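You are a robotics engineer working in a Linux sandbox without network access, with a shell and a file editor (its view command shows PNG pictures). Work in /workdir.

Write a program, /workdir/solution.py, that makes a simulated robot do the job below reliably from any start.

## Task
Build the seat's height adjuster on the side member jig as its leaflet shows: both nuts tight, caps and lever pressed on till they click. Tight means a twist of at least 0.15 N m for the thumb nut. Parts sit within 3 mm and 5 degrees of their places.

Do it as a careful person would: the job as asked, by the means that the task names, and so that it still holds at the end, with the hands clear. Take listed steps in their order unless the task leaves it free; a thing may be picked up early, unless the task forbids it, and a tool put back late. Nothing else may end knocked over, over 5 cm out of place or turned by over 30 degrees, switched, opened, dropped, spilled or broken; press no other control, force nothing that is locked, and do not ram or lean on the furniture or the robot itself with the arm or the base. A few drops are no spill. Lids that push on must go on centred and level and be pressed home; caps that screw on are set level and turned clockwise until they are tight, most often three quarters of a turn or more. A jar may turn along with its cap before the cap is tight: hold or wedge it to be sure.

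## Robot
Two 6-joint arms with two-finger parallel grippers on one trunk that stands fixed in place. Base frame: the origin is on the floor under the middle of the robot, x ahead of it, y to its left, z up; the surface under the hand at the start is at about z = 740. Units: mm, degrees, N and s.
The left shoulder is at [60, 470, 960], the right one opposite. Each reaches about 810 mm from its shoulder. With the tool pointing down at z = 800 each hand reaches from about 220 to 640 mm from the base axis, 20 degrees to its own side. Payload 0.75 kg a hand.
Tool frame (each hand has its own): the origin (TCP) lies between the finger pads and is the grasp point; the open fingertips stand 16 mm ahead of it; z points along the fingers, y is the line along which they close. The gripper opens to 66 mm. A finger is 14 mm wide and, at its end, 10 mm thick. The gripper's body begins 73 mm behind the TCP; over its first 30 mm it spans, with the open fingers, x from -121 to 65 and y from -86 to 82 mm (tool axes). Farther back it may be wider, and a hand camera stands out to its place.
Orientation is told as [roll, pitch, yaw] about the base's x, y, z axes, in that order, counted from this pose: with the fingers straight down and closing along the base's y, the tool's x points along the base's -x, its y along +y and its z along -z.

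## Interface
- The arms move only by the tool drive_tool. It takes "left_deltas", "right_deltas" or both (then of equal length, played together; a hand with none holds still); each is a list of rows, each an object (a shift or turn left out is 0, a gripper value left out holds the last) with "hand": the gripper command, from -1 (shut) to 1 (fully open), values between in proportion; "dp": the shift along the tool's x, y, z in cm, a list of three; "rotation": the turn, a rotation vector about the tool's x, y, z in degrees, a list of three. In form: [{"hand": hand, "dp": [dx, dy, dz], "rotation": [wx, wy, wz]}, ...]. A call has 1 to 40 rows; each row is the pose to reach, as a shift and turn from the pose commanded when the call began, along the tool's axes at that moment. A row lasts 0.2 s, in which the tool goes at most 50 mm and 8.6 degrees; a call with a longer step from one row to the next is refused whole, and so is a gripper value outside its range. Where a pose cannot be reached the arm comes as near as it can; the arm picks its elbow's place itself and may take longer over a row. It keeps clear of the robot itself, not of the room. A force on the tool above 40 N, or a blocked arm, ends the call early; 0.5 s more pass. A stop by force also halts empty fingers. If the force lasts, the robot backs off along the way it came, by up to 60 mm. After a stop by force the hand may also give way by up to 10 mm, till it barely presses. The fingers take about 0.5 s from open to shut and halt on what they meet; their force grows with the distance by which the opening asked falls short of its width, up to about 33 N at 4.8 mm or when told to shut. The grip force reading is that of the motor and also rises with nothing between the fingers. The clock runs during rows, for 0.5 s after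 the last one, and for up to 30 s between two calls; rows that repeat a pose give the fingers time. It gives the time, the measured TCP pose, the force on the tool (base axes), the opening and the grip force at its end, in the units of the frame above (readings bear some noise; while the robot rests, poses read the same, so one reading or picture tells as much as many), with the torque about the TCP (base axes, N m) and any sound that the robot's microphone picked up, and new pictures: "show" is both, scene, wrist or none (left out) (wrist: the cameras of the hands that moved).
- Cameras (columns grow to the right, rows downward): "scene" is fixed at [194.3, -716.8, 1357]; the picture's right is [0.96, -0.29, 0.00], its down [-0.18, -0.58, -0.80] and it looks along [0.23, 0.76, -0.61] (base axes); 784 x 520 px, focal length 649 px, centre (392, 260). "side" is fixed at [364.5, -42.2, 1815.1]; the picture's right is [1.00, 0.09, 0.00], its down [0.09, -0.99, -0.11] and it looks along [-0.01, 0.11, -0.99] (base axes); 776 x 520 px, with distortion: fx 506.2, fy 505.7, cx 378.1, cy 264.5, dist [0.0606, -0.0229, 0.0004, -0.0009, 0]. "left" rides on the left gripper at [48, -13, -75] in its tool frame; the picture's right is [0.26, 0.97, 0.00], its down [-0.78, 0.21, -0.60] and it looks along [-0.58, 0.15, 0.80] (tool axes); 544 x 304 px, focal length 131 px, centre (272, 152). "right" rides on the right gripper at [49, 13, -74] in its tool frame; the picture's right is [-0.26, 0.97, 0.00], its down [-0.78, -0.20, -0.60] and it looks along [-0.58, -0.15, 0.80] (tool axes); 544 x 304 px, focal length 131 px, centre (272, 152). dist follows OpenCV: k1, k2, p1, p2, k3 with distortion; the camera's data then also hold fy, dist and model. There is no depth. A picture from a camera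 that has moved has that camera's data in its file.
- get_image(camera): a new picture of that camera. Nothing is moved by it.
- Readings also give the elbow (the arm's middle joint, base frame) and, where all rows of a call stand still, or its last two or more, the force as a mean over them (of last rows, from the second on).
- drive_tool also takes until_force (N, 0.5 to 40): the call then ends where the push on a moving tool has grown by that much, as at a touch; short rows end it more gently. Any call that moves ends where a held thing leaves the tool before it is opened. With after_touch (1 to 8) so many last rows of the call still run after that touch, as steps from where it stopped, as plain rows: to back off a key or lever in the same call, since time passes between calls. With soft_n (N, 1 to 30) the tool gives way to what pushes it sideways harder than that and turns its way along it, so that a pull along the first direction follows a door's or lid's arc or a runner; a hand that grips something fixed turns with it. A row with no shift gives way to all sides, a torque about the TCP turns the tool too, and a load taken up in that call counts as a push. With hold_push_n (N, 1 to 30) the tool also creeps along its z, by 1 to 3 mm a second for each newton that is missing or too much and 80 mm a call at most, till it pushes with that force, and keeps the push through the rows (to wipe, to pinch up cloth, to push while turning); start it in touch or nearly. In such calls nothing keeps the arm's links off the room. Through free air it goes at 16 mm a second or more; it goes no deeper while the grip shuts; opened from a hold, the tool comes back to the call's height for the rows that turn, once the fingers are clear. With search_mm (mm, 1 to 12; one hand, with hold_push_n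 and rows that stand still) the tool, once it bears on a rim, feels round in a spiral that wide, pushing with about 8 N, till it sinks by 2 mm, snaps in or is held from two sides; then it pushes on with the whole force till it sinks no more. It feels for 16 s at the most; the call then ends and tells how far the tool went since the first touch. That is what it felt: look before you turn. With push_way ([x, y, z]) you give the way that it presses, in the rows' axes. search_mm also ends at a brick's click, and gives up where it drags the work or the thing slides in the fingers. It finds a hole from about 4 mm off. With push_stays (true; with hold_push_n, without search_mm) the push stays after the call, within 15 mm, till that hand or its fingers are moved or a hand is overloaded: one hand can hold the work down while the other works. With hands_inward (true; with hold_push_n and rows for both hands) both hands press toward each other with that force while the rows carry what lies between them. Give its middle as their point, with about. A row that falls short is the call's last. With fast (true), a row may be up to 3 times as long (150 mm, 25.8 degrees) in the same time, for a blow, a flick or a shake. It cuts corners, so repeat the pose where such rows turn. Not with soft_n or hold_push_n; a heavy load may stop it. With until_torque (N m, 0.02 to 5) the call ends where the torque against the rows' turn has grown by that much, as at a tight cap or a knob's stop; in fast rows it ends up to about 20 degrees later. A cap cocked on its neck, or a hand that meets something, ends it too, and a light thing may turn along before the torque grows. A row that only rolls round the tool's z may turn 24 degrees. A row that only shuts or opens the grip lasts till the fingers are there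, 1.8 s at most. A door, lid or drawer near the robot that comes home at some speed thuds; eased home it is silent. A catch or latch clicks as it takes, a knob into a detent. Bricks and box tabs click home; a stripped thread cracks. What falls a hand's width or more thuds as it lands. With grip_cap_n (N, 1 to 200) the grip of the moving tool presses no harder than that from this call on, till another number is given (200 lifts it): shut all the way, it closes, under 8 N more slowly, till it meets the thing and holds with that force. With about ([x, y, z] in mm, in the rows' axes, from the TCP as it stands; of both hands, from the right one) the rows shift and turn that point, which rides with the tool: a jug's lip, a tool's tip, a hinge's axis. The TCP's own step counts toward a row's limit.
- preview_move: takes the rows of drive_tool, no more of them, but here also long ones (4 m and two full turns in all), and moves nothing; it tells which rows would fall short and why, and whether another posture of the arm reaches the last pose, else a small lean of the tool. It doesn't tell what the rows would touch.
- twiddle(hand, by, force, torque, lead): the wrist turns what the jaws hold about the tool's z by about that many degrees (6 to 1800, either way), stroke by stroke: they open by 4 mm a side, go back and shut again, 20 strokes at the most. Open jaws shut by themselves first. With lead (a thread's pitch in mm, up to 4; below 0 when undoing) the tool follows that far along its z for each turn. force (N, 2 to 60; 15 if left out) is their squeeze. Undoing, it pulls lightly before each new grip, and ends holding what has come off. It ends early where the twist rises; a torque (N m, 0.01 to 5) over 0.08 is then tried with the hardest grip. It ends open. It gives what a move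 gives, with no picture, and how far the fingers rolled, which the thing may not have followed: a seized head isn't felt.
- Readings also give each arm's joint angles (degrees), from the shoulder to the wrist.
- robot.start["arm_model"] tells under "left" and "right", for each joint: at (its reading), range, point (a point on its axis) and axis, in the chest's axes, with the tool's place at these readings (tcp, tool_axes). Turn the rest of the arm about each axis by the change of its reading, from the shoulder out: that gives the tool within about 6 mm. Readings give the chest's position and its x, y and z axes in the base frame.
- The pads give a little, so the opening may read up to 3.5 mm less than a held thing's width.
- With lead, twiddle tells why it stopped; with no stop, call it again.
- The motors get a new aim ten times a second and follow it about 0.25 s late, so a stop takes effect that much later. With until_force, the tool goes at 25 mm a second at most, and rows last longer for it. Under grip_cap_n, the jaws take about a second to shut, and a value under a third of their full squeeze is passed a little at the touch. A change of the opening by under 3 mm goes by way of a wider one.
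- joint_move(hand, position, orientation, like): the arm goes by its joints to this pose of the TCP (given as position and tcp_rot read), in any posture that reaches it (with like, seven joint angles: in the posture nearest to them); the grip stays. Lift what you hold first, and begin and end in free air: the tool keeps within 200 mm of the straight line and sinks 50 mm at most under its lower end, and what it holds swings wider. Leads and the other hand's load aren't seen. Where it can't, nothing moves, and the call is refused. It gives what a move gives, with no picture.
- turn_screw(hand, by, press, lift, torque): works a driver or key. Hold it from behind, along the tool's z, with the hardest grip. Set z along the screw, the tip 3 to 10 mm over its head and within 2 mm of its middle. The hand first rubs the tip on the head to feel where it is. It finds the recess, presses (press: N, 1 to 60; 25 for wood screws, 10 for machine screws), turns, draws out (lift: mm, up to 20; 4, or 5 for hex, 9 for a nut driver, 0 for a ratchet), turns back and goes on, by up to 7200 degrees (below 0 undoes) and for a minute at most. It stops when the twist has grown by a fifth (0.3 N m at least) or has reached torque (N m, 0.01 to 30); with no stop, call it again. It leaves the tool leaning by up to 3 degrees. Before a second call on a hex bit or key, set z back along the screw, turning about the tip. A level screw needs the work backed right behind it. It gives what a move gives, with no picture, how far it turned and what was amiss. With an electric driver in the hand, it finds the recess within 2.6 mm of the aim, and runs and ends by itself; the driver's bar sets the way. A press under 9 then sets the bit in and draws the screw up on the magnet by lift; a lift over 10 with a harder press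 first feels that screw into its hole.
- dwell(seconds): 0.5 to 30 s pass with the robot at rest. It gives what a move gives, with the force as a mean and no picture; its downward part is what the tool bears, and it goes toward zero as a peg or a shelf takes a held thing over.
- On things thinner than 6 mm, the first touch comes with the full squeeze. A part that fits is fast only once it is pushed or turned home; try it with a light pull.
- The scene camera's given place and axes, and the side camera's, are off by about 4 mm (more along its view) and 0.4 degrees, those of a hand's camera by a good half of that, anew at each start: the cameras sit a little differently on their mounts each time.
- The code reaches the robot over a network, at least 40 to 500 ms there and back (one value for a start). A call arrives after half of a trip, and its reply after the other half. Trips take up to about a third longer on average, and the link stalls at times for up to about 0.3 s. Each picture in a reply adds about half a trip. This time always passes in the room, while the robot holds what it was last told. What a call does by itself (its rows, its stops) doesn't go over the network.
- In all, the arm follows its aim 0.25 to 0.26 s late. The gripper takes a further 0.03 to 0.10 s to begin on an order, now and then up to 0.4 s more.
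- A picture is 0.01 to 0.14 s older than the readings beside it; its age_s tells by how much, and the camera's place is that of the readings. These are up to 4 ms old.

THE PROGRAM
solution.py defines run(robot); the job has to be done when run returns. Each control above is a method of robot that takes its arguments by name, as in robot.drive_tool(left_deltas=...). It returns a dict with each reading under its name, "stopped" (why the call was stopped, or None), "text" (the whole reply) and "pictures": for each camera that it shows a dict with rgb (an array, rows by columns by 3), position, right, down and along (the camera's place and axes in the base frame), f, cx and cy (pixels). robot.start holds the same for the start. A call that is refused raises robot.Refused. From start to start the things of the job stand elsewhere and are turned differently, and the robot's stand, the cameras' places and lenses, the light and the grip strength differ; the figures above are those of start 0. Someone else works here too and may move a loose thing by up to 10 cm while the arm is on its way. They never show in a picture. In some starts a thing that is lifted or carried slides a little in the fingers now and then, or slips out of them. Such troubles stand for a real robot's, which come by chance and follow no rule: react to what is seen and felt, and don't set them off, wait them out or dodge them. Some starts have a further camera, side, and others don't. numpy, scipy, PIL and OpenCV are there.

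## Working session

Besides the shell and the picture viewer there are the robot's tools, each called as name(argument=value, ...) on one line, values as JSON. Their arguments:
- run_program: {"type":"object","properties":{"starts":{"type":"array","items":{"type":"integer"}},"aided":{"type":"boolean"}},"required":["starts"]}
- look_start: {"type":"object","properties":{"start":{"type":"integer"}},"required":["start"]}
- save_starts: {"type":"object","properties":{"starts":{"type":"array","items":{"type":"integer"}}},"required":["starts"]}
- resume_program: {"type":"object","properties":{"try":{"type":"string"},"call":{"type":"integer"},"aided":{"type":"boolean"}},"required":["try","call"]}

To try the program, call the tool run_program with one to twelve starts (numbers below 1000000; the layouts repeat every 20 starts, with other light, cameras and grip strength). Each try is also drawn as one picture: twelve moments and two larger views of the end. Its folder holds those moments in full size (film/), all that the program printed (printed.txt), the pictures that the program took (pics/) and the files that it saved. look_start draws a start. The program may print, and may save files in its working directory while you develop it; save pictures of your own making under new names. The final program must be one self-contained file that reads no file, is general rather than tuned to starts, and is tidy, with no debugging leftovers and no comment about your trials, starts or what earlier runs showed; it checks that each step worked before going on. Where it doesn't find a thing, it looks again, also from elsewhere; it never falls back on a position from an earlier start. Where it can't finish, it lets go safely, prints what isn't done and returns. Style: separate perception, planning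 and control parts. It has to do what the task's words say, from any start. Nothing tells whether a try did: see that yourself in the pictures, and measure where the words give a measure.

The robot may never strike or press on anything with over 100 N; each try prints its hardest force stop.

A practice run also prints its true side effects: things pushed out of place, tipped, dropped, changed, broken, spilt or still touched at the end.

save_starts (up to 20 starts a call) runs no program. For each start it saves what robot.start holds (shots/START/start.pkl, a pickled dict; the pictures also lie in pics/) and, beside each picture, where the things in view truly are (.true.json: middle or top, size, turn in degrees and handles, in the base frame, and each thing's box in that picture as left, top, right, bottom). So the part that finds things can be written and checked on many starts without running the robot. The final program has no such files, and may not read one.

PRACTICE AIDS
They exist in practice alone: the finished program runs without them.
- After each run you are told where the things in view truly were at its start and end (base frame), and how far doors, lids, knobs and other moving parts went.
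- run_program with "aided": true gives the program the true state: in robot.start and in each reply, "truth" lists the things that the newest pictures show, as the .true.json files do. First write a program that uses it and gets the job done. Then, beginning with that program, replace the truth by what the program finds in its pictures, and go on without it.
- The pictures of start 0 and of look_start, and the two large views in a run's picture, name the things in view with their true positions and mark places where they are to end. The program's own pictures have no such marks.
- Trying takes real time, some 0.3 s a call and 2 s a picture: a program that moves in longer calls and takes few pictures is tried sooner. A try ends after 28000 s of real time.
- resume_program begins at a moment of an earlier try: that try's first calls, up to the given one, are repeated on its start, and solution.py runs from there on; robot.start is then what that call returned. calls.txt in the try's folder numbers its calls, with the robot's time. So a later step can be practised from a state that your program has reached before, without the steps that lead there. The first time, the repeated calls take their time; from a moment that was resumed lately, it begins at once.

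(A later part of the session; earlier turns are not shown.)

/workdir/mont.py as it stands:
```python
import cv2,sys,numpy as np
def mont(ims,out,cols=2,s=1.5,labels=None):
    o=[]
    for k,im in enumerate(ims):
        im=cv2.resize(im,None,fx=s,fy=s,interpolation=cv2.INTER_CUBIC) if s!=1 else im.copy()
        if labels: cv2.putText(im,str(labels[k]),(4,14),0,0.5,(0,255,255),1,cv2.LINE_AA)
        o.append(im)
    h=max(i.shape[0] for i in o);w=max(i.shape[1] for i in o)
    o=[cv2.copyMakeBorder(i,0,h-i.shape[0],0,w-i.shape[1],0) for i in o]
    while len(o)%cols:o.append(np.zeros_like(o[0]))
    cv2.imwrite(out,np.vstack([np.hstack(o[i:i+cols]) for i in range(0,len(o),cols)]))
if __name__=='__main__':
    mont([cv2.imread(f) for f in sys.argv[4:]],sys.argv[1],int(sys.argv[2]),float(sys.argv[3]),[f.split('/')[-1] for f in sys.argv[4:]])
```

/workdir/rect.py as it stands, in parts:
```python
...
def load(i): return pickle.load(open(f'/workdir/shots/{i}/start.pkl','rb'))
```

View /workdir/v/a.png

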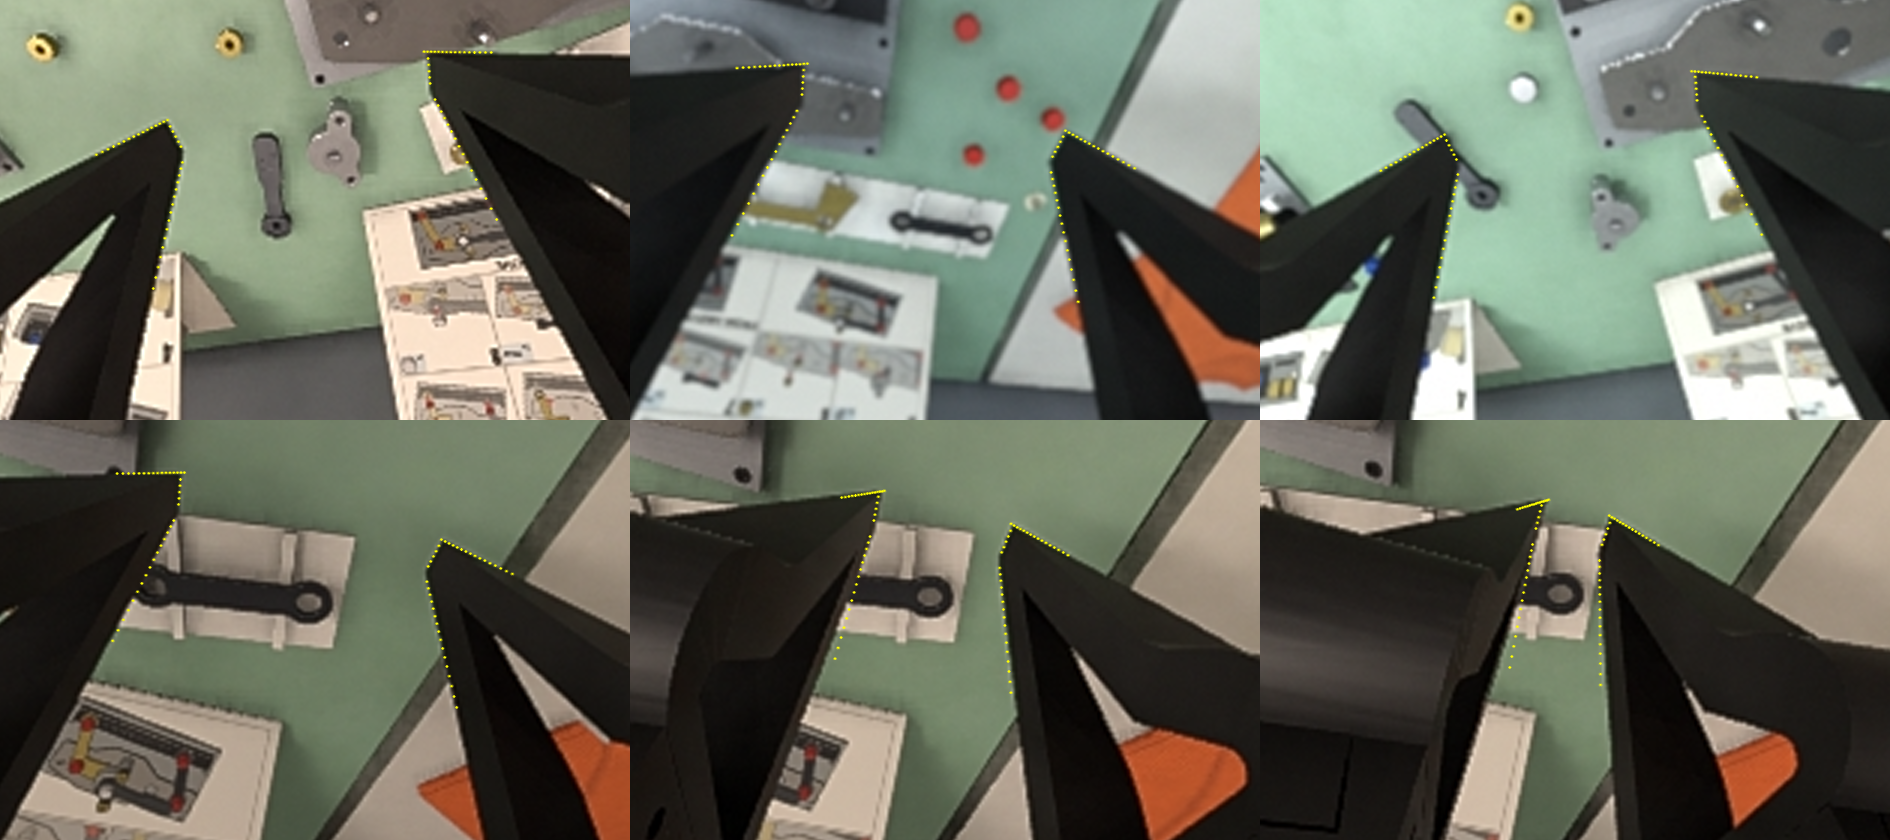

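```bash
cd /workdir && ls && cat base.py && cat fitlib.py
```

```text
ba.pkl
ba.py
ba2.pkl
base.py
fing.py
fitlib.py
fr1.py
jigfit.py
kin1.pkl
kin1.py
kin2.py
kin3.py
mont.py
pics
pins.py
pins2.py
rect.py
runs
shots
solution.py
start0
v
import numpy as np, pickle, time
from scipy.spatial.transform import Rotation as Rot
R0=np.diag([-1.,1,-1])
def rpy(r): return Rot.from_euler('xyz',r,degrees=True).as_matrix()@R0
LOG=[]
class Rig:
    def __init__(s,robot):
        s.r=robot; s.last=robot.start
    def pose(s,h): return np.array(s.last[h+'_position'],float), rpy(s.last[h+'_tcp_rot'])
    def keep(s,rep,tag=''):
        s.last=rep; d=dict(rep); d['tag']=tag; LOG.append(d); return rep
    def rows(s,h,p,R,step=30,turn=6,hand=None):
        p0,Rc=s.pose(h)
        d=Rc.T@(np.array(p,float)-p0); w=Rot.from_matrix(Rc.T@R).as_rotvec(degrees=True)
        n=int(max(1,np.ceil(np.linalg.norm(d)/step),np.ceil(np.linalg.norm(w)/turn)))
        rows=[{'dp':list(d*k/n/10),'rotation':list(w*k/n)} for k in range(1,n+1)]
        if hand is not None:
            for r in rows: r['hand']=hand
        return rows
    def go(s,h,p,e=(0,0,0),tag='',hand=None,step=30,**kw):
        rows=s.rows(h,p,rpy(e),step=step,hand=hand)
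        t=time.time()
        rep=s.keep(s.r.drive_tool(**{h+'_deltas':rows},**kw),tag)
        print(tag,h,'want',np.round(p,1),e,'got',rep[h+'_position'],rep[h+'_tcp_rot'],'F',rep[h+'_wrist_force'],'t',rep['t'],rep['stopped'],'wall %.1f'%(time.time()-t))
        return rep
    def pic(s,c,tag=''):
        t=time.time()
        rep=s.r.get_image(camera=c); d=dict(s.last); d.update(rep); d['tag']=tag; LOG.append(d)
        print('pic',c,'wall %.1f'%(time.time()-t))
        return rep
def save(): pickle.dump(LOG,open('log.pkl','wb'))

def rotv(w): return Rot.from_rotvec(w).as_matrix()
def logR(R): return Rot.from_matrix(R).as_rotvec()
class Kin:
    def __init__(s,start,h):
        m=start['arm_model'][h]; I=[0,1,3,4,5,6]; s.I=I
        s.q0=np.radians(np.array(m['at'])[I]); s.pt=np.array(m['point'])[I]+[0,0,960.]
        s.ax=np.array(m['axis'])[I]; s.ax/=np.linalg.norm(s.ax,axis=1)[:,None]
        s.p0=np.array(m['tcp'])+[0,0,960.]; s.R0=Rot.from_matrix(np.array(m['tool_axes']).T).as_matrix()
    def fk(s,q):
        R=np.eye(3);t=np.zeros(3);A=[];P=[]
        for i in range(6):
            A.append(R@s.ax[i]);P.append(R@s.pt[i]+t)
            r=rotv(s.ax[i]*(q[i]-s.q0[i])); t=t+R@(s.pt[i]-r@s.pt[i]); R=R@r
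        p=R@s.p0+t; A=np.array(A);P=np.array(P)
        return p,R@s.R0,np.vstack([np.cross(A,p-P).T,A.T])
    def ik(s,p,R,q):
        q=np.array(q,float)
        for _ in range(20):
            a,b,J=s.fk(q); e=np.r_[p-a,logR(R@b.T)]
            d=np.linalg.solve(J,e); q+=d*min(1,0.4/max(abs(d).max(),1e-9))
            if abs(d).max()<1e-7: break
        return q
    def q(s,rep,h):
        return s.ik(np.array(rep[h+'_position']),rpy(rep[h+'_tcp_rot']),np.radians(np.array(rep[h+'_joint angles'])[s.I]))

class Arm:
    def __init__(s,g,h):
        s.g=g;s.h=h;s.K=Kin(g.last,h); s.cp=np.array(g.last[h+'_position']); s.cR=R0.copy()
    def q(s): return s.K.q(s.g.last,s.h)
    def qc(s): return s.K.ik(s.cp,s.cR,s.q())
    def send(s,poses,hand=None,tag='',**kw):
        rows=[]
        for p,R in poses:
            r={'dp':[float(x) for x in s.cR.T@(p-s.cp)/10],'rotation':[float(x) for x in np.degrees(logR(s.cR.T@R))]}
            if hand is not None:r['hand']=hand
            rows.append(r)
        rep=s.g.keep(s.g.r.drive_tool(**{s.h+'_deltas':rows},**kw),tag)
        s.cp,s.cR=poses[-1]
        LOG[-1].update(h=s.h,cp=s.cp.copy(),cR=s.cR.copy())
        if rep['stopped']: print('STOP',tag,rep['stopped'])
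        return rep
    def line(s,p,R,step=30,turn=7):
        p=np.array(p,float);w=logR(R@s.cR.T)
        n=int(max(1,np.ceil(np.linalg.norm(p-s.cp)/step),np.ceil(np.degrees(np.linalg.norm(w))/turn)))
        return [(s.cp+(p-s.cp)*k/n,rotv(w*k/n)@s.cR) for k in range(1,n+1)]
    def go(s,p,e=(0,0,0),hold=1,step=30,**kw):
        P=s.line(p,rpy(e),step); return s.send(P+[P[-1]]*hold,**kw)
    def goq(s,q,hold=1,**kw):
        p,R,_=s.K.fk(q); P=s.line(p,R); return s.send(P+[P[-1]]*hold,**kw)
import numpy as np, cv2, pickle
from base import *
class View:
    def __init__(s,pic):
        s.rgb=pic['rgb']; s.f=pic['f']; s.fy=pic.get('fy',s.f); s.c=np.array([pic['cx'],pic['cy']])-.5; s.dist=pic.get('dist')
        s.R=Rot.from_matrix(np.array([pic['right'],pic['down'],pic['along']]).T).as_matrix(); s.p=np.array(pic['position'],float)
        im=s.rgb.astype(np.float32); y=im@np.float32([.3,.59,.11])
        s.ch=np.dstack([y,(im[...,0]-im[...,1])*.7,(im[...,2]-im[...,1])*.5])
        s.mask=np.zeros(y.shape,np.uint8)
    def proj(s,P,R=None,p=None):
        c=(P-(s.p if p is None else p))@(s.R if R is None else R); z=np.maximum(c[...,2],1.)
        x=c[...,0]/z;y=c[...,1]/z
        if s.dist is not None:
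            k1,k2,p1,p2,k3=s.dist;r2=np.minimum(x*x+y*y,1.5);k=1+k1*r2+k2*r2*r2
            x,y=x*k+2*p1*x*y+p2*(r2+2*x*x),y*k+p1*(r2+2*y*y)+2*p2*x*y
        return np.stack([s.f*x,s.fy*y],-1)+s.c
    def ray(s,uv):
        d=(np.asarray(uv,float)-s.c)/[s.f,s.fy]; return np.concatenate([d,np.ones(d.shape[:-1]+(1,))],-1)@s.R.T
    def onplane(s,uv,z):
        r=s.ray(uv); return s.p+r*((z-s.p[2])/r[...,2])[...,None]
def circ(x,y,r,n=24):
    a=(np.arange(n))*2*np.pi/n; return np.c_[x+r*np.cos(a),y+r*np.sin(a)]
def heightimg(v,solids,R,p,S=2):
    h,w=v.mask.shape; H=np.full((h*S,w*S),-99,np.float32); sl=[]
    for poly,z0,z1 in solids:
        for z in np.linspace(z0,z1,int((z1-z0)/1.0)+2): sl.append((z,poly))
    sl.sort(key=lambda a:a[0])
    for z,poly in sl:
        P=np.c_[poly,np.full(len(poly),z)]
        if ((P-p)@R)[:,2].min()<3:
            P=np.vstack([np.linspace(a,b,30) for a,b in zip(P,np.roll(P,-1,0))]);P=P[((P-p)@R)[:,2]>3]
            if len(P)<3: continue
        cv2.fillPoly(H,[np.round(((v.proj(P,R,p)+.5)*S-.5)*16).astype(np.int32)],float(z),shift=4)
    return H
def visible(v,P,H,R,p,tol=2.5,S=2):
    uv=v.proj(P,R,p); h,w=v.mask.shape
    ok=(((P-p)@R)[:,2]>10)&(uv[:,0]>3)&(uv[:,0]<w-4)&(uv[:,1]>3)&(uv[:,1]<h-4)
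    i=np.clip(np.round((uv+.5)*S-.5).astype(int),0,[w*S-1,h*S-1])
    He=cv2.erode(H,np.ones((3,3)))
    return ok&(He[i[:,1],i[:,0]]<P[:,2]+tol)&(v.mask[i[:,1]//S,i[:,0]//S]==0)
def search(v,uv,n,r,thr=5):
    s=np.arange(-r-1,r+1.01,.5); t=np.c_[-n[:,1],n[:,0]]; pr=0
    for o in (-1,0,1):
        q=(uv[:,None]+n[:,None]*s[None,:,None]+o*t[:,None]).astype(np.float32)
        pr=pr+cv2.remap(v.ch,q[...,0],q[...,1],cv2.INTER_CUBIC,borderMode=cv2.BORDER_REPLICATE)/3
    g=np.linalg.norm(pr[:,2:]-pr[:,:-2],axis=2); s=s[1:-1]
    pk=(g[:,1:-1]>=g[:,2:])&(g[:,1:-1]>g[:,:-2])&(g[:,1:-1]>thr)
    sc=np.where(pk,np.minimum(g[:,1:-1],40)**.7*np.exp(-.5*(s[1:-1]/(.6*r))**2),0); k=sc.argmax(1)+1; i=np.arange(len(k))
    a,b,c=g[i,k-1],g[i,k],g[i,k+1]
    return s[k]+.25*(a-c)/np.minimum(a-2*b+c,-1e-6),np.where(sc.max(1)>0,b,0)
def normals(v,P,T,R,p):
    uv=v.proj(P,R,p); d=v.proj(P+T*.1,R,p)-uv; d/=np.linalg.norm(d,axis=1)[:,None]+1e-9
    return uv,np.c_[d[:,1],-d[:,0]]
def fitpose(v,P,T,solids,R,p,rs=(12,8,5,3,2,1.5),W=None):
    for r in rs:
        H=heightimg(v,solids,R,p); ok=visible(v,P,H,R,p); 
        if ok.sum()<10: return R,p,0,9
        Pv=P[ok]
        uv,n=normals(v,Pv,T[ok],R,p); d,g=search(v,uv,n,r); tgt=uv+n*d[:,None]; w0=(g>0)*(1 if W is None else W[ok])
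        for it in range(5):
            e=((tgt-v.proj(Pv,R,p))*n).sum(1)
            J=np.stack([((v.proj(Pv,R,p+a*.01)-v.proj(Pv,R,p))*n).sum(1)/.01 for a in np.eye(3)]+[((v.proj(Pv,R@rotv(a*1e-4),p)-v.proj(Pv,R,p))*n).sum(1)/1e-4 for a in np.eye(3)],1)
            w=w0/(1+(e/(r*.25 if it else r*.6))**2)**2
            x=np.linalg.solve(J.T@(J*w[:,None])+np.diag([.02]*3+[300]*3),J.T@(w*e)); p=p+x[:3];R=R@rotv(x[3:])
    return R,p,((abs(e)<.7)&(g>0)).mean(),np.median(abs(e[g>0]))
def draw(v,P,R,p,ok=None,s=3,crop=None,col=(0,255,255)):
    im=cv2.resize(v.rgb[:,:,::-1],None,fx=s,fy=s,interpolation=cv2.INTER_CUBIC)
    uv=v.proj(P if ok is None else P[ok],R,p)
    for u in uv: cv2.circle(im,tuple(np.round(((u+.5)*s-.5)*16).astype(int).tolist()),12,col,-1,cv2.LINE_AA,4)
    return im if crop is None else im[crop[1]*s:crop[3]*s,crop[0]*s:crop[2]*s]
def fingermask(v):
    g=cv2.GaussianBlur(v.rgb.max(2),(0,0),1); m=(g<42).astype(np.uint8); m[:100]=0
    m=cv2.morphologyEx(m,cv2.MORPH_OPEN,np.ones((3,3)))
    n,lab=cv2.connectedComponents(m); keep=np.isin(lab,[l for l in np.unique(lab[-3:]) if l])
    m=np.maximum.accumulate(keep,axis=0).astype(np.uint8)
    v.mask=cv2.dilate(m,np.ones((9,9)))
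```

```bash
cd /workdir && cat jigfit.py && cat fing.py && cat kin3.py && cat rect.py
```

```text
from fitlib import *
def o(c,r,z=26):
    x,y=600-.4*r,380-.4*c; k=(1075-z)/1055
    return [364.5+(x-364.5)*k-370.2,-42.2+(y+42.2)*k-59.6]
par=dict(bx=90,by=150,bz=10,mz=26,rz=24,rx0=-80,rx1=-50,ry0=-143,ry1=143,sx=-65.5,sy0=-83,sp=11,sw=2.5,sl=4.5,box0=-32,box1=82,boy=140,bor=4.5,boz=10.3,
  h1x=o(644,481)[0],h1y=o(644,481)[1],h1r=12,h2x=o(1081,458)[0],h2y=o(1081,458)[1],h2r=6.5)
M=[(437,430),(640,405),(728,366),(953,368),(1126,419),(1124,575),(975,578),(908,632),(745,632),(655,562),(437,548)][::-1]
for i,m in enumerate(M): par[f'm{i}x'],par[f'm{i}y']=o(*m)
def model(q):
    P=[];T=[];G=[]
    def seg(a,b,z,n,g,tr=.06):
        a=np.array(a,float);b=np.array(b,float);t=np.linspace(tr,1-tr,n)[:,None]
        P.append(np.c_[a+(b-a)*t,np.full(n,z)]);T.append(np.tile(np.r_[(b-a)/np.linalg.norm(b-a),0],(n,1)));G.extend([g]*n)
    def ring(x,y,r,z,n,g):
        c=circ(0,0,1,n);P.append(np.c_[c*r+[x,y],np.full(n,z)]);T.append(np.c_[-c[:,1],c[:,0],np.zeros(n)]);G.extend([g]*n)
    def rect(x0,x1,y0,y1): return np.array([(x0,y0),(x1,y0),(x1,y1),(x0,y1)],float)
    B=rect(-q['bx'],q['bx'],-q['by'],q['by']);Rl=rect(q['rx0'],q['rx1'],q['ry0'],q['ry1'])
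    for i in range(4):
        seg(B[i],B[(i+1)%4],q['bz'],(45,75)[i%2],f'base{i}',.02); seg(Rl[i],Rl[(i+1)%4],q['rz'],(8,70)[i%2],f'rail{i}',(.1,.02)[i%2])
    Mm=np.array([[q[f'm{i}x'],q[f'm{i}y']] for i in range(11)])
    for i,n in enumerate([24,12,18,8,16,16,20,24,10,22,12]): seg(Mm[i],Mm[(i+1)%11],q['mz'],n,f'mem{i}',1.5/n)
    for x in (q['box0'],q['box1']):
        for y in (-q['boy'],q['boy']): ring(x,y,q['bor'],q['boz'],12,'bolt')
    ring(q['h1x'],q['h1y'],q['h1r'],q['mz'],24,'h1');ring(q['h2x'],q['h2y'],q['h2r'],q['mz'],14,'h2')
    for k in range(13):
        y=q['sy0']+k*q['sp'];S=rect(q['sx']-q['sl'],q['sx']+q['sl'],y-q['sw'],y+q['sw'])
        for i in range(4): seg(S[i],S[(i+1)%4],q['rz'],(2,1)[i%2],'slot',(.35,.5)[i%2])
    return np.vstack(P),np.vstack(T),np.array(G),[(B,0,q['bz']),(Rl,q['bz'],q['rz']),(Mm,q['mz']-4,q['mz'])]
ORG=np.array([370.2,59.6,740])
if __name__=='__main__':
    from mont import mont
    np.set_printoptions(precision=2,suppress=True,linewidth=200)
    L=pickle.load(open('runs/004_start0/log.pkl','rb'))
    P,T,G,sol=model(par); ims=[]
    for k in (38,40,46,52,62,70):
        v=View(L[k]['pictures']['left']);fingermask(v)
        R,p=v.R,v.p-ORG
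        a=draw(v,P,R,p,visible(v,P,heightimg(v,sol,R,p),R,p),s=2)
        R,p,fr,e=fitpose(v,P,T,sol,R,p,rs=(14,14,10,8,5,3,2,1.5))
        print(k,fr,e,p-(v.p-ORG),np.degrees(logR(R@v.R.T)))
        ims+=[a[:380,150:950],draw(v,P,R,p,visible(v,P,heightimg(v,sol,R,p),R,p),s=2)[:380,150:950]]
    mont(ims[:8],'v/a.png',2,1)
from fitlib import *
from rect import load
from mont import mont
from scipy.optimize import least_squares
np.set_printoptions(precision=2,suppress=True,linewidth=200)
def mk(rep,h):
    v=View(rep['pictures'][h]);tR=rpy(rep[h+'_tcp_rot']);v.Rc=tR.T@v.R;v.pc=tR.T@(v.p-rep[h+'_position']);v.gap=rep[h+'_finger_gap'];v.h=h;return v
V=[]
for s in range(20):
    d=load(s)
    for h in('left','right'): v=mk(d,h);v.g=len(V);V.append(v)
NOM={h:(Rot.from_matrix([v.Rc for v in V if v.h==h]).mean().as_matrix(),np.mean([v.pc for v in V if v.h==h],0)) for h in('left','right')}
print(NOM, np.std([v.pc for v in V if v.h=='left'],0))
L=pickle.load(open('runs/003_start0/log.pkl','rb'))
for k in (6,8,9,16,17,18,19,20): v=mk(L[k],'left');v.g=0;V.append(v)
L=pickle.load(open('runs/004_start0/log.pkl','rb'))
for k in (43,47,48,45): v=mk(L[k],'left');v.g=0;V.append(v)
for v in V: v.Rc,v.pc=NOM[v.h]
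f=np.array([8,-2,1.,-12,20,16,0.])  # xa xb t | x of back edge at z=-30 | outer edge x,y at z=-20 | gap offset
def lines(f,gap):
    P=[];T=[];G=[]
    for s in(-1,1):
        g=gap/2+f[6]
        for k,(a,b,n,t0,t1) in enumerate((([f[0],g,16],[f[1],g,16],5,.2,.8),([f[1],g,16],[f[3],g,-30],16,.08,.9),([f[0],g+f[2],16],[f[4],g+f[5],-20],16,.06,.7))):
            a=np.array(a)*[1,s,1];b=np.array(b)*[1,s,1];P.append(a+(b-a)*np.linspace(t0,t1,n)[:,None]);T.append(np.tile((b-a)/np.linalg.norm(b-a),(n,1)));G+=[k]*n
    return np.vstack(P),np.vstack(T),np.array(G)
if __name__=='__main__':
    # hand-picked initial guess from the 66 mm view
    v=V[0];off=np.zeros((40,3));off[0]=[-3.3,.25,0]
    def r0(f):
        out=[]
        for s,pts in ((-1,{1:[(226,125),(197,180)],2:[(227,108.3),(192,108.3)]}),(1,{1:[(313,145),(326,208)],2:[(320,131.5),(365,156)]})):
            P,T,G=lines(f,66);m=np.sign(P[:,1])==s
            for k,pp in pts.items():
                uv=v.proj(P[m&(G==k)],v.Rc,v.pc+off[0]);d=uv[-1]-uv[0];n=np.array([d[1],-d[0]])/np.linalg.norm(d)
                out+=[(np.array(p)-uv[0])@n for p in pp]
        return np.r_[out,(f-f0)*.05,f[6]]
    f0=f.copy();f=least_squares(r0,f).x;print(f)
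    # coarse offsets
    for v in V[1:40]:
        P,T,G=lines(f,v.gap);best=(-1,0)
        gy=cv2.GaussianBlur(np.log(v.ch[...,0]+10),(0,0),1);gm=np.minimum(np.hypot(cv2.Sobel(gy,5,1,0),cv2.Sobel(gy,5,0,1)),2)
        for o in np.stack(np.meshgrid(*[np.arange(-7,7.1,1)]*3),-1).reshape(-1,3):
            u=np.round(v.proj(P,v.Rc,v.pc+o)).astype(int);sc=gm[u[:,1].clip(0,303),u[:,0]].sum()
            if sc>best[0]:best=(sc,o)
        off[v.g]=best[1]
    rot=np.zeros((40,3))
    for r in (3,3,2,2,1.5,1.5):
        obs=[]
        for v in V:
            P,T,G=lines(f,v.gap);R=rotv(rot[v.g])@v.Rc;uv,n=normals(v,P,T,R,v.pc+off[v.g]);d,g=search(v,uv,n,r)
            w=(g>12)/(1+(d/(r*.35))**2)
            if v.gap<50: w[(G==2)&(np.sign(P[:,1])==-1)&(P[:,2]<2)]=0
            obs.append((uv+n*d[:,None],n,w))
        def res(x):
            f=x[:7];off=x[7:127].reshape(40,3);rot=x[127:].reshape(40,3)/100
            o=[((v.proj(lines(f,v.gap)[0],rotv(rot[v.g])@v.Rc,v.pc+off[v.g])-t)*n).sum(1)*w/.3 for v,(t,n,w) in zip(V,obs)]
            return np.r_[np.concatenate(o),off.ravel()/2.4,rot.ravel()/np.radians(.25),(off[0,:2]-[-3.3,.25])/.1]
        import scipy.sparse as sp
        S=np.zeros((len(res(np.r_[f,off.ravel(),rot.ravel()])),247),bool);S[:,:7]=1
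        for i,v in enumerate(V): S[74*i:74*i+74,7+3*v.g:10+3*v.g]=1;S[74*i:74*i+74,127+3*v.g:130+3*v.g]=1
        S[74*len(V):-2,7:]=np.eye(240);S[-2:,7:9]=1
        s=least_squares(res,np.r_[f,off.ravel(),rot.ravel()*100],jac_sparsity=S,max_nfev=8);f=s.x[:7];off=s.x[7:127].reshape(40,3);rot=s.x[127:].reshape(40,3)/100
        print(r,f,np.std(s.fun[:74*len(V)])*.3)
    print(off[0],np.degrees(rot[0]),off[::2].mean(0),off[1::2].mean(0),off.std(0),np.degrees(rot.std(0)))
    mont([draw(v,lines(f,v.gap)[0],rotv(rot[v.g])@v.Rc,v.pc+off[v.g],s=3,crop=(170,90,380,230)) for v in (V[1],V[6],V[9],V[43],V[45],V[47])],'v/a.png',3,1)
from base import *
from scipy.optimize import least_squares
np.set_printoptions(precision=2,suppress=True,linewidth=200)
K,D=pickle.load(open('kin1.pkl','rb'))
D=[d for d in D if d[0]>36 or d[0]%4==0]
Rc=Rot.from_matrix([d[4] for d in D]).mean().as_matrix();pc=np.mean([d[5] for d in D],0)
Q=[K.ik(d[7]-d[6]@Rc.T@pc,d[6]@Rc.T,d[1]) for d in D]
Q=[q if abs(q-d[1]).max()<.01 else d[1] for q,d in zip(Q,D)]
def grav(q):
    p,R,J=K.fk(q)
    def tq(pt): return J[2]+np.cross(J[3:].T,pt-p)[:,2]
    w=p-R[:,2]*199.7
    return -tq(w)/500,-(tq(p-R[:,2]*120)-tq(w))/80,-(tq(p+R[:,0]*100)-tq(p))/100
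Gs=[grav(q) for q in Q]
def res(x,mode,show=False):
    out=[]
    for (k,_,R,p,_,_,Rr,pr,qc),q,(g1,g2,g3) in zip(D,Q,Gs):
        dq=x[:6].copy()
        if mode>0: dq[1]+=x[15]*g1[1];dq[2]+=x[16]*g1[2]
        if mode>1: dq[3]+=x[17]*g2[3]+x[18]*g3[3];dq[4]+=x[19]*g2[4]+x[20]*g3[4]
        if mode>2: dq+=x[21:27]*np.sin(q)+x[27:33]*np.cos(q)
        a,b,_=K.fk(q+np.radians(dq)); a0,b0,_=K.fk(q)
        tR=b@b0.T@Rr@Rc.T; tp=a-a0+pr-Rr@Rc.T@pc
        cp=tp+tR@(pc+x[6:9]);cR=tR@rotv(np.radians(x[9:12]))@Rc
        Rj=rotv([0,0,np.radians(x[14])]);pj=np.array([370+x[12],60+x[13],740])
        e=np.r_[Rj@(p+R@Rc.T@(-pc))+pj-(cp+cR@Rc.T@(-pc)),np.degrees(logR(Rj@R@cR.T))*3];out.append(e)
        if show:print(k,e)
    return np.r_[np.ravel(out),x*.03]
for mode in (0,1,2,3):
    s=least_squares(res,np.zeros(33),args=(mode,))
    print(mode,s.x,'\n rms',np.sqrt((s.fun[:-33].reshape(-1,6)**2).mean(0)))
import pickle,cv2,numpy as np,json,sys
def project(p,P):
    d=np.asarray(P,float)-p['position']
    x=d@p['right'];y=d@p['down'];z=d@p['along']
    x=x/z;y=y/z
    if p.get('dist') is not None:
        k1,k2,p1,p2,k3=p['dist'];r2=x*x+y*y
        k=1+k1*r2+k2*r2*r2+k3*r2**3
        x,y=x*k+2*p1*x*y+p2*(r2+2*x*x),y*k+p1*(r2+2*y*y)+2*p2*x*y
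    return np.stack([p['cx']+p['f']*x,p['cy']+p.get('fy',p['f'])*y],-1)
def ortho(p,x0,x1,y0,y1,z,res=0.5):
    xs=np.arange(x1,x0,-res);ys=np.arange(y1,y0,-res)
    X,Y=np.meshgrid(xs,ys,indexing='ij')
    uv=project(p,np.stack([X,Y,np.full_like(X,z)],-1)).astype(np.float32)
    return cv2.remap(p['rgb'],uv[...,0]-.5,uv[...,1]-.5,cv2.INTER_CUBIC)
def load(i): return pickle.load(open(f'/workdir/shots/{i}/start.pkl','rb'))
```

View /workdir/start0/pics/000_scene.png

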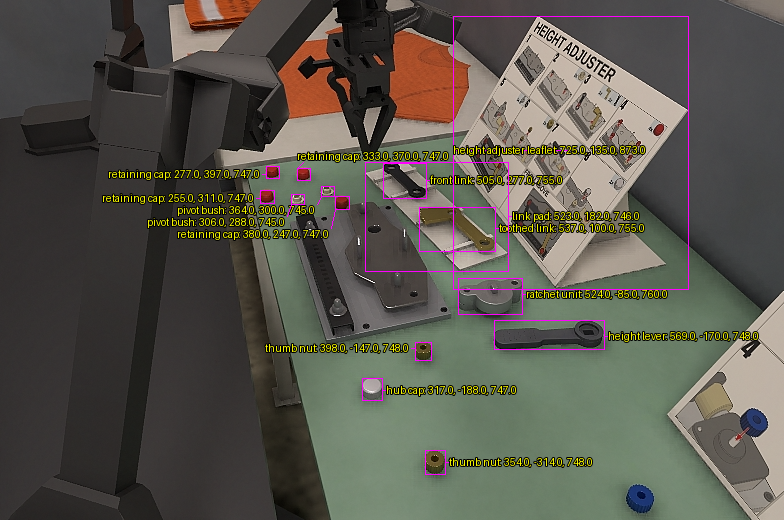

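```bash
cd /workdir && ls v runs runs/004_start0/pics | head -150; cat shots/0/pics/000_scene.true.json | head -80
```

```text
runs:
002_start13
003_start0
004_start0
005_start0
005_start21
005_start42
006_start0

runs/004_start0/pics:
000_left.json
000_left.png
000_right.json
000_right.png
000_scene.json
000_scene.png
000_side.json
000_side.png
004_left.json
004_left.png
005_left.json
005_left.png
006_left.json
006_left.png
007_left.json
007_left.png
008_left.json
008_left.png
010_left.json
010_left.png
011_left.json
011_left.png
012_left.json
012_left.png
013_left.json
013_left.png
014_left.json
014_left.png
016_left.json
016_left.png
017_left.json
017_left.png
018_left.json
018_left.png
019_left.json
019_left.png
020_left.json
020_left.png
022_left.json
022_left.png
023_left.json
023_left.png
024_left.json
024_left.png
025_left.json
025_left.png
026_left.json
026_left.png
028_left.json
028_left.png
029_left.json
029_left.png
030_left.json
030_left.png
031_left.json
031_left.png
032_left.json
032_left.png
034_left.json
034_left.png
035_left.json
035_left.png
036_left.json
036_left.png
037_left.json
037_left.png
038_left.json
038_left.png
040_left.json
040_left.png
041_left.json
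041_left.png
042_left.json
042_left.png
043_left.json
043_left.png
044_left.json
044_left.png
046_left.json
046_left.png
047_left.json
047_left.png
048_left.json
048_left.png
049_left.json
049_left.png
051_left.json
051_left.png
052_left.json
052_left.png
053_left.json
053_left.png
054_left.json
054_left.png
056_left.json
056_left.png
057_left.json
057_left.png
058_left.json
058_left.png
059_left.json
059_left.png
061_left.json
061_left.png
062_left.json
062_left.png
063_left.json
063_left.png
064_left.json
064_left.png
066_left.json
066_left.png
067_left.json
067_left.png
068_left.json
068_left.png
069_left.json
069_left.png
071_left.json
071_left.png
072_left.json
072_left.png
073_left.json
073_left.png
074_left.json
074_left.png
076_left.json
076_left.png
077_left.json
077_left.png
078_left.json
078_left.png
079_left.json
079_left.png
081_left.json
081_left.png
082_left.json
082_left.png
083_left.json
083_left.png
{"time_s": 0.0, "things": [{"name": "pivot bush", "centre": [364.0, 300.0, 745.0], "size": [24.0, 24.0, 10.0], "yaw": 172.0, "tilt": 0, "foot_top_z": [740.0, 750.0], "box": [321, 186, 334, 196]}, {"name": "pivot bush", "centre": [306.0, 288.0, 745.0], "size": [24.0, 24.0, 10.0], "yaw": -123.0, "tilt": 0, "foot_top_z": [740.0, 750.0], "box": [291, 194, 304, 204]}, {"name": "front link", "centre": [505.0, 277.0, 755.0], "size": [131.0, 32.0, 6.0], "yaw": -79.0, "tilt": 0, "foot_top_z": [752.0, 758.0], "box": [383, 163, 426, 198]}, {"name": "toothed link", "centre": [537.0, 100.0, 755.0], "size": [152.0, 70.0, 6.0], "yaw": -79.0, "tilt": 0, "foot_top_z": [752.0, 758.0], "box": [419, 207, 495, 251]}, {"name": "ratchet unit", "centre": [524.0, -85.0, 760.0], "size": [53.0, 94.0, 41.0], "yaw": -94.0, "tilt": 0, "foot_top_z": [740.0, 781.0], "box": [458, 278, 522,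 314]}, {"name": "retaining cap", "centre": [277.0, 397.0, 747.0], "size": [24.0, 24.0, 14.0], "yaw": 39.0, "tilt": 0, "foot_top_z": [740.0, 754.0], "box": [266, 166, 279, 178]}, {"name": "retaining cap", "centre": [333.0, 370.0, 747.0], "size": [24.0, 24.0, 14.0], "yaw": -93.0, "tilt": 0, "foot_top_z": [740.0, 754.0], "box": [297, 168, 310, 180]}, {"name": "retaining cap", "centre": [380.0, 247.0, 747.0], "size": [24.0, 24.0, 14.0], "yaw": 2.0, "tilt": 0, "foot_top_z": [740.0, 754.0], "box": [335, 196, 349, 209]}, {"name": "retaining cap", "centre": [255.0, 311.0, 747.0], "size": [24.0, 24.0, 14.0], "yaw": -93.0, "tilt": 0, "foot_top_z": [740.0, 754.0], "box": [260, 190, 274, 203]}, {"name": "thumb nut", "centre": [398.0, -147.0, 748.0], "size": [22.0, 22.0, 16.0], "yaw": -121.0, "tilt": 0, "foot_top_z": [740.0, 756.0], "box": [415, 342, 431, 360]}, {"name": "thumb nut", "centre": [354.0, -314.0, 748.0], "size": [22.0, 22.0, 16.0], "yaw": 51.0, "tilt": 0, "foot_top_z": [740.0, 756.0], "box": [425, 450, 445, 474]}, {"name": "height lever", "centre": [569.0, -170.0, 748.0], "size": [147.0, 38.0, 16.0], "yaw": -13.0, "tilt": 0, "foot_top_z": [740.0, 756.0], "box": [494, 320, 604, 349]}, {"name": "hub cap", "centre": [317.0, -188.0, 747.0], "size": [26.0, 26.0, 14.0], "yaw": -75.0, "tilt": 0, "foot_top_z": [740.0, 754.0], "box": [362, 378, 382, 400]}, {"name": "link pad", "centre": [523.0, 182.0, 746.0], "size": [340.0, 90.0, 12.0], "yaw": -79.0, "tilt": 0, "foot_top_z": [740.0, 752.0], "box": [365, 162, 508, 271]}, {"name": "height adjuster leaflet", "centre": [725.0, 135.0, 873.0], "size": [420.0, 193.0, 265.0], "yaw": -90.0, "tilt": 0, "foot_top_z": [740.0, 1005.0], "box": [453, 16, 688, 289]}]}
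```

```bash
cd /workdir && python3 -c "
import pickle,cv2,numpy as np
from mont import mont
L=pickle.load(open('runs/004_start0/log.pkl','rb'))
ims=[];lab=[]
for k in (43,45,47,49,55,57):
    ims.append(L[k]['pictures']['left']['rgb'][:,:,::-1].copy());lab.append(str(k)+' '+str(L[k]['left_position'])+str(L[k]['left_tcp_rot']))
mont(ims,'v/a.png',2,1.5,lab)
"
```

```text
(no output)
```

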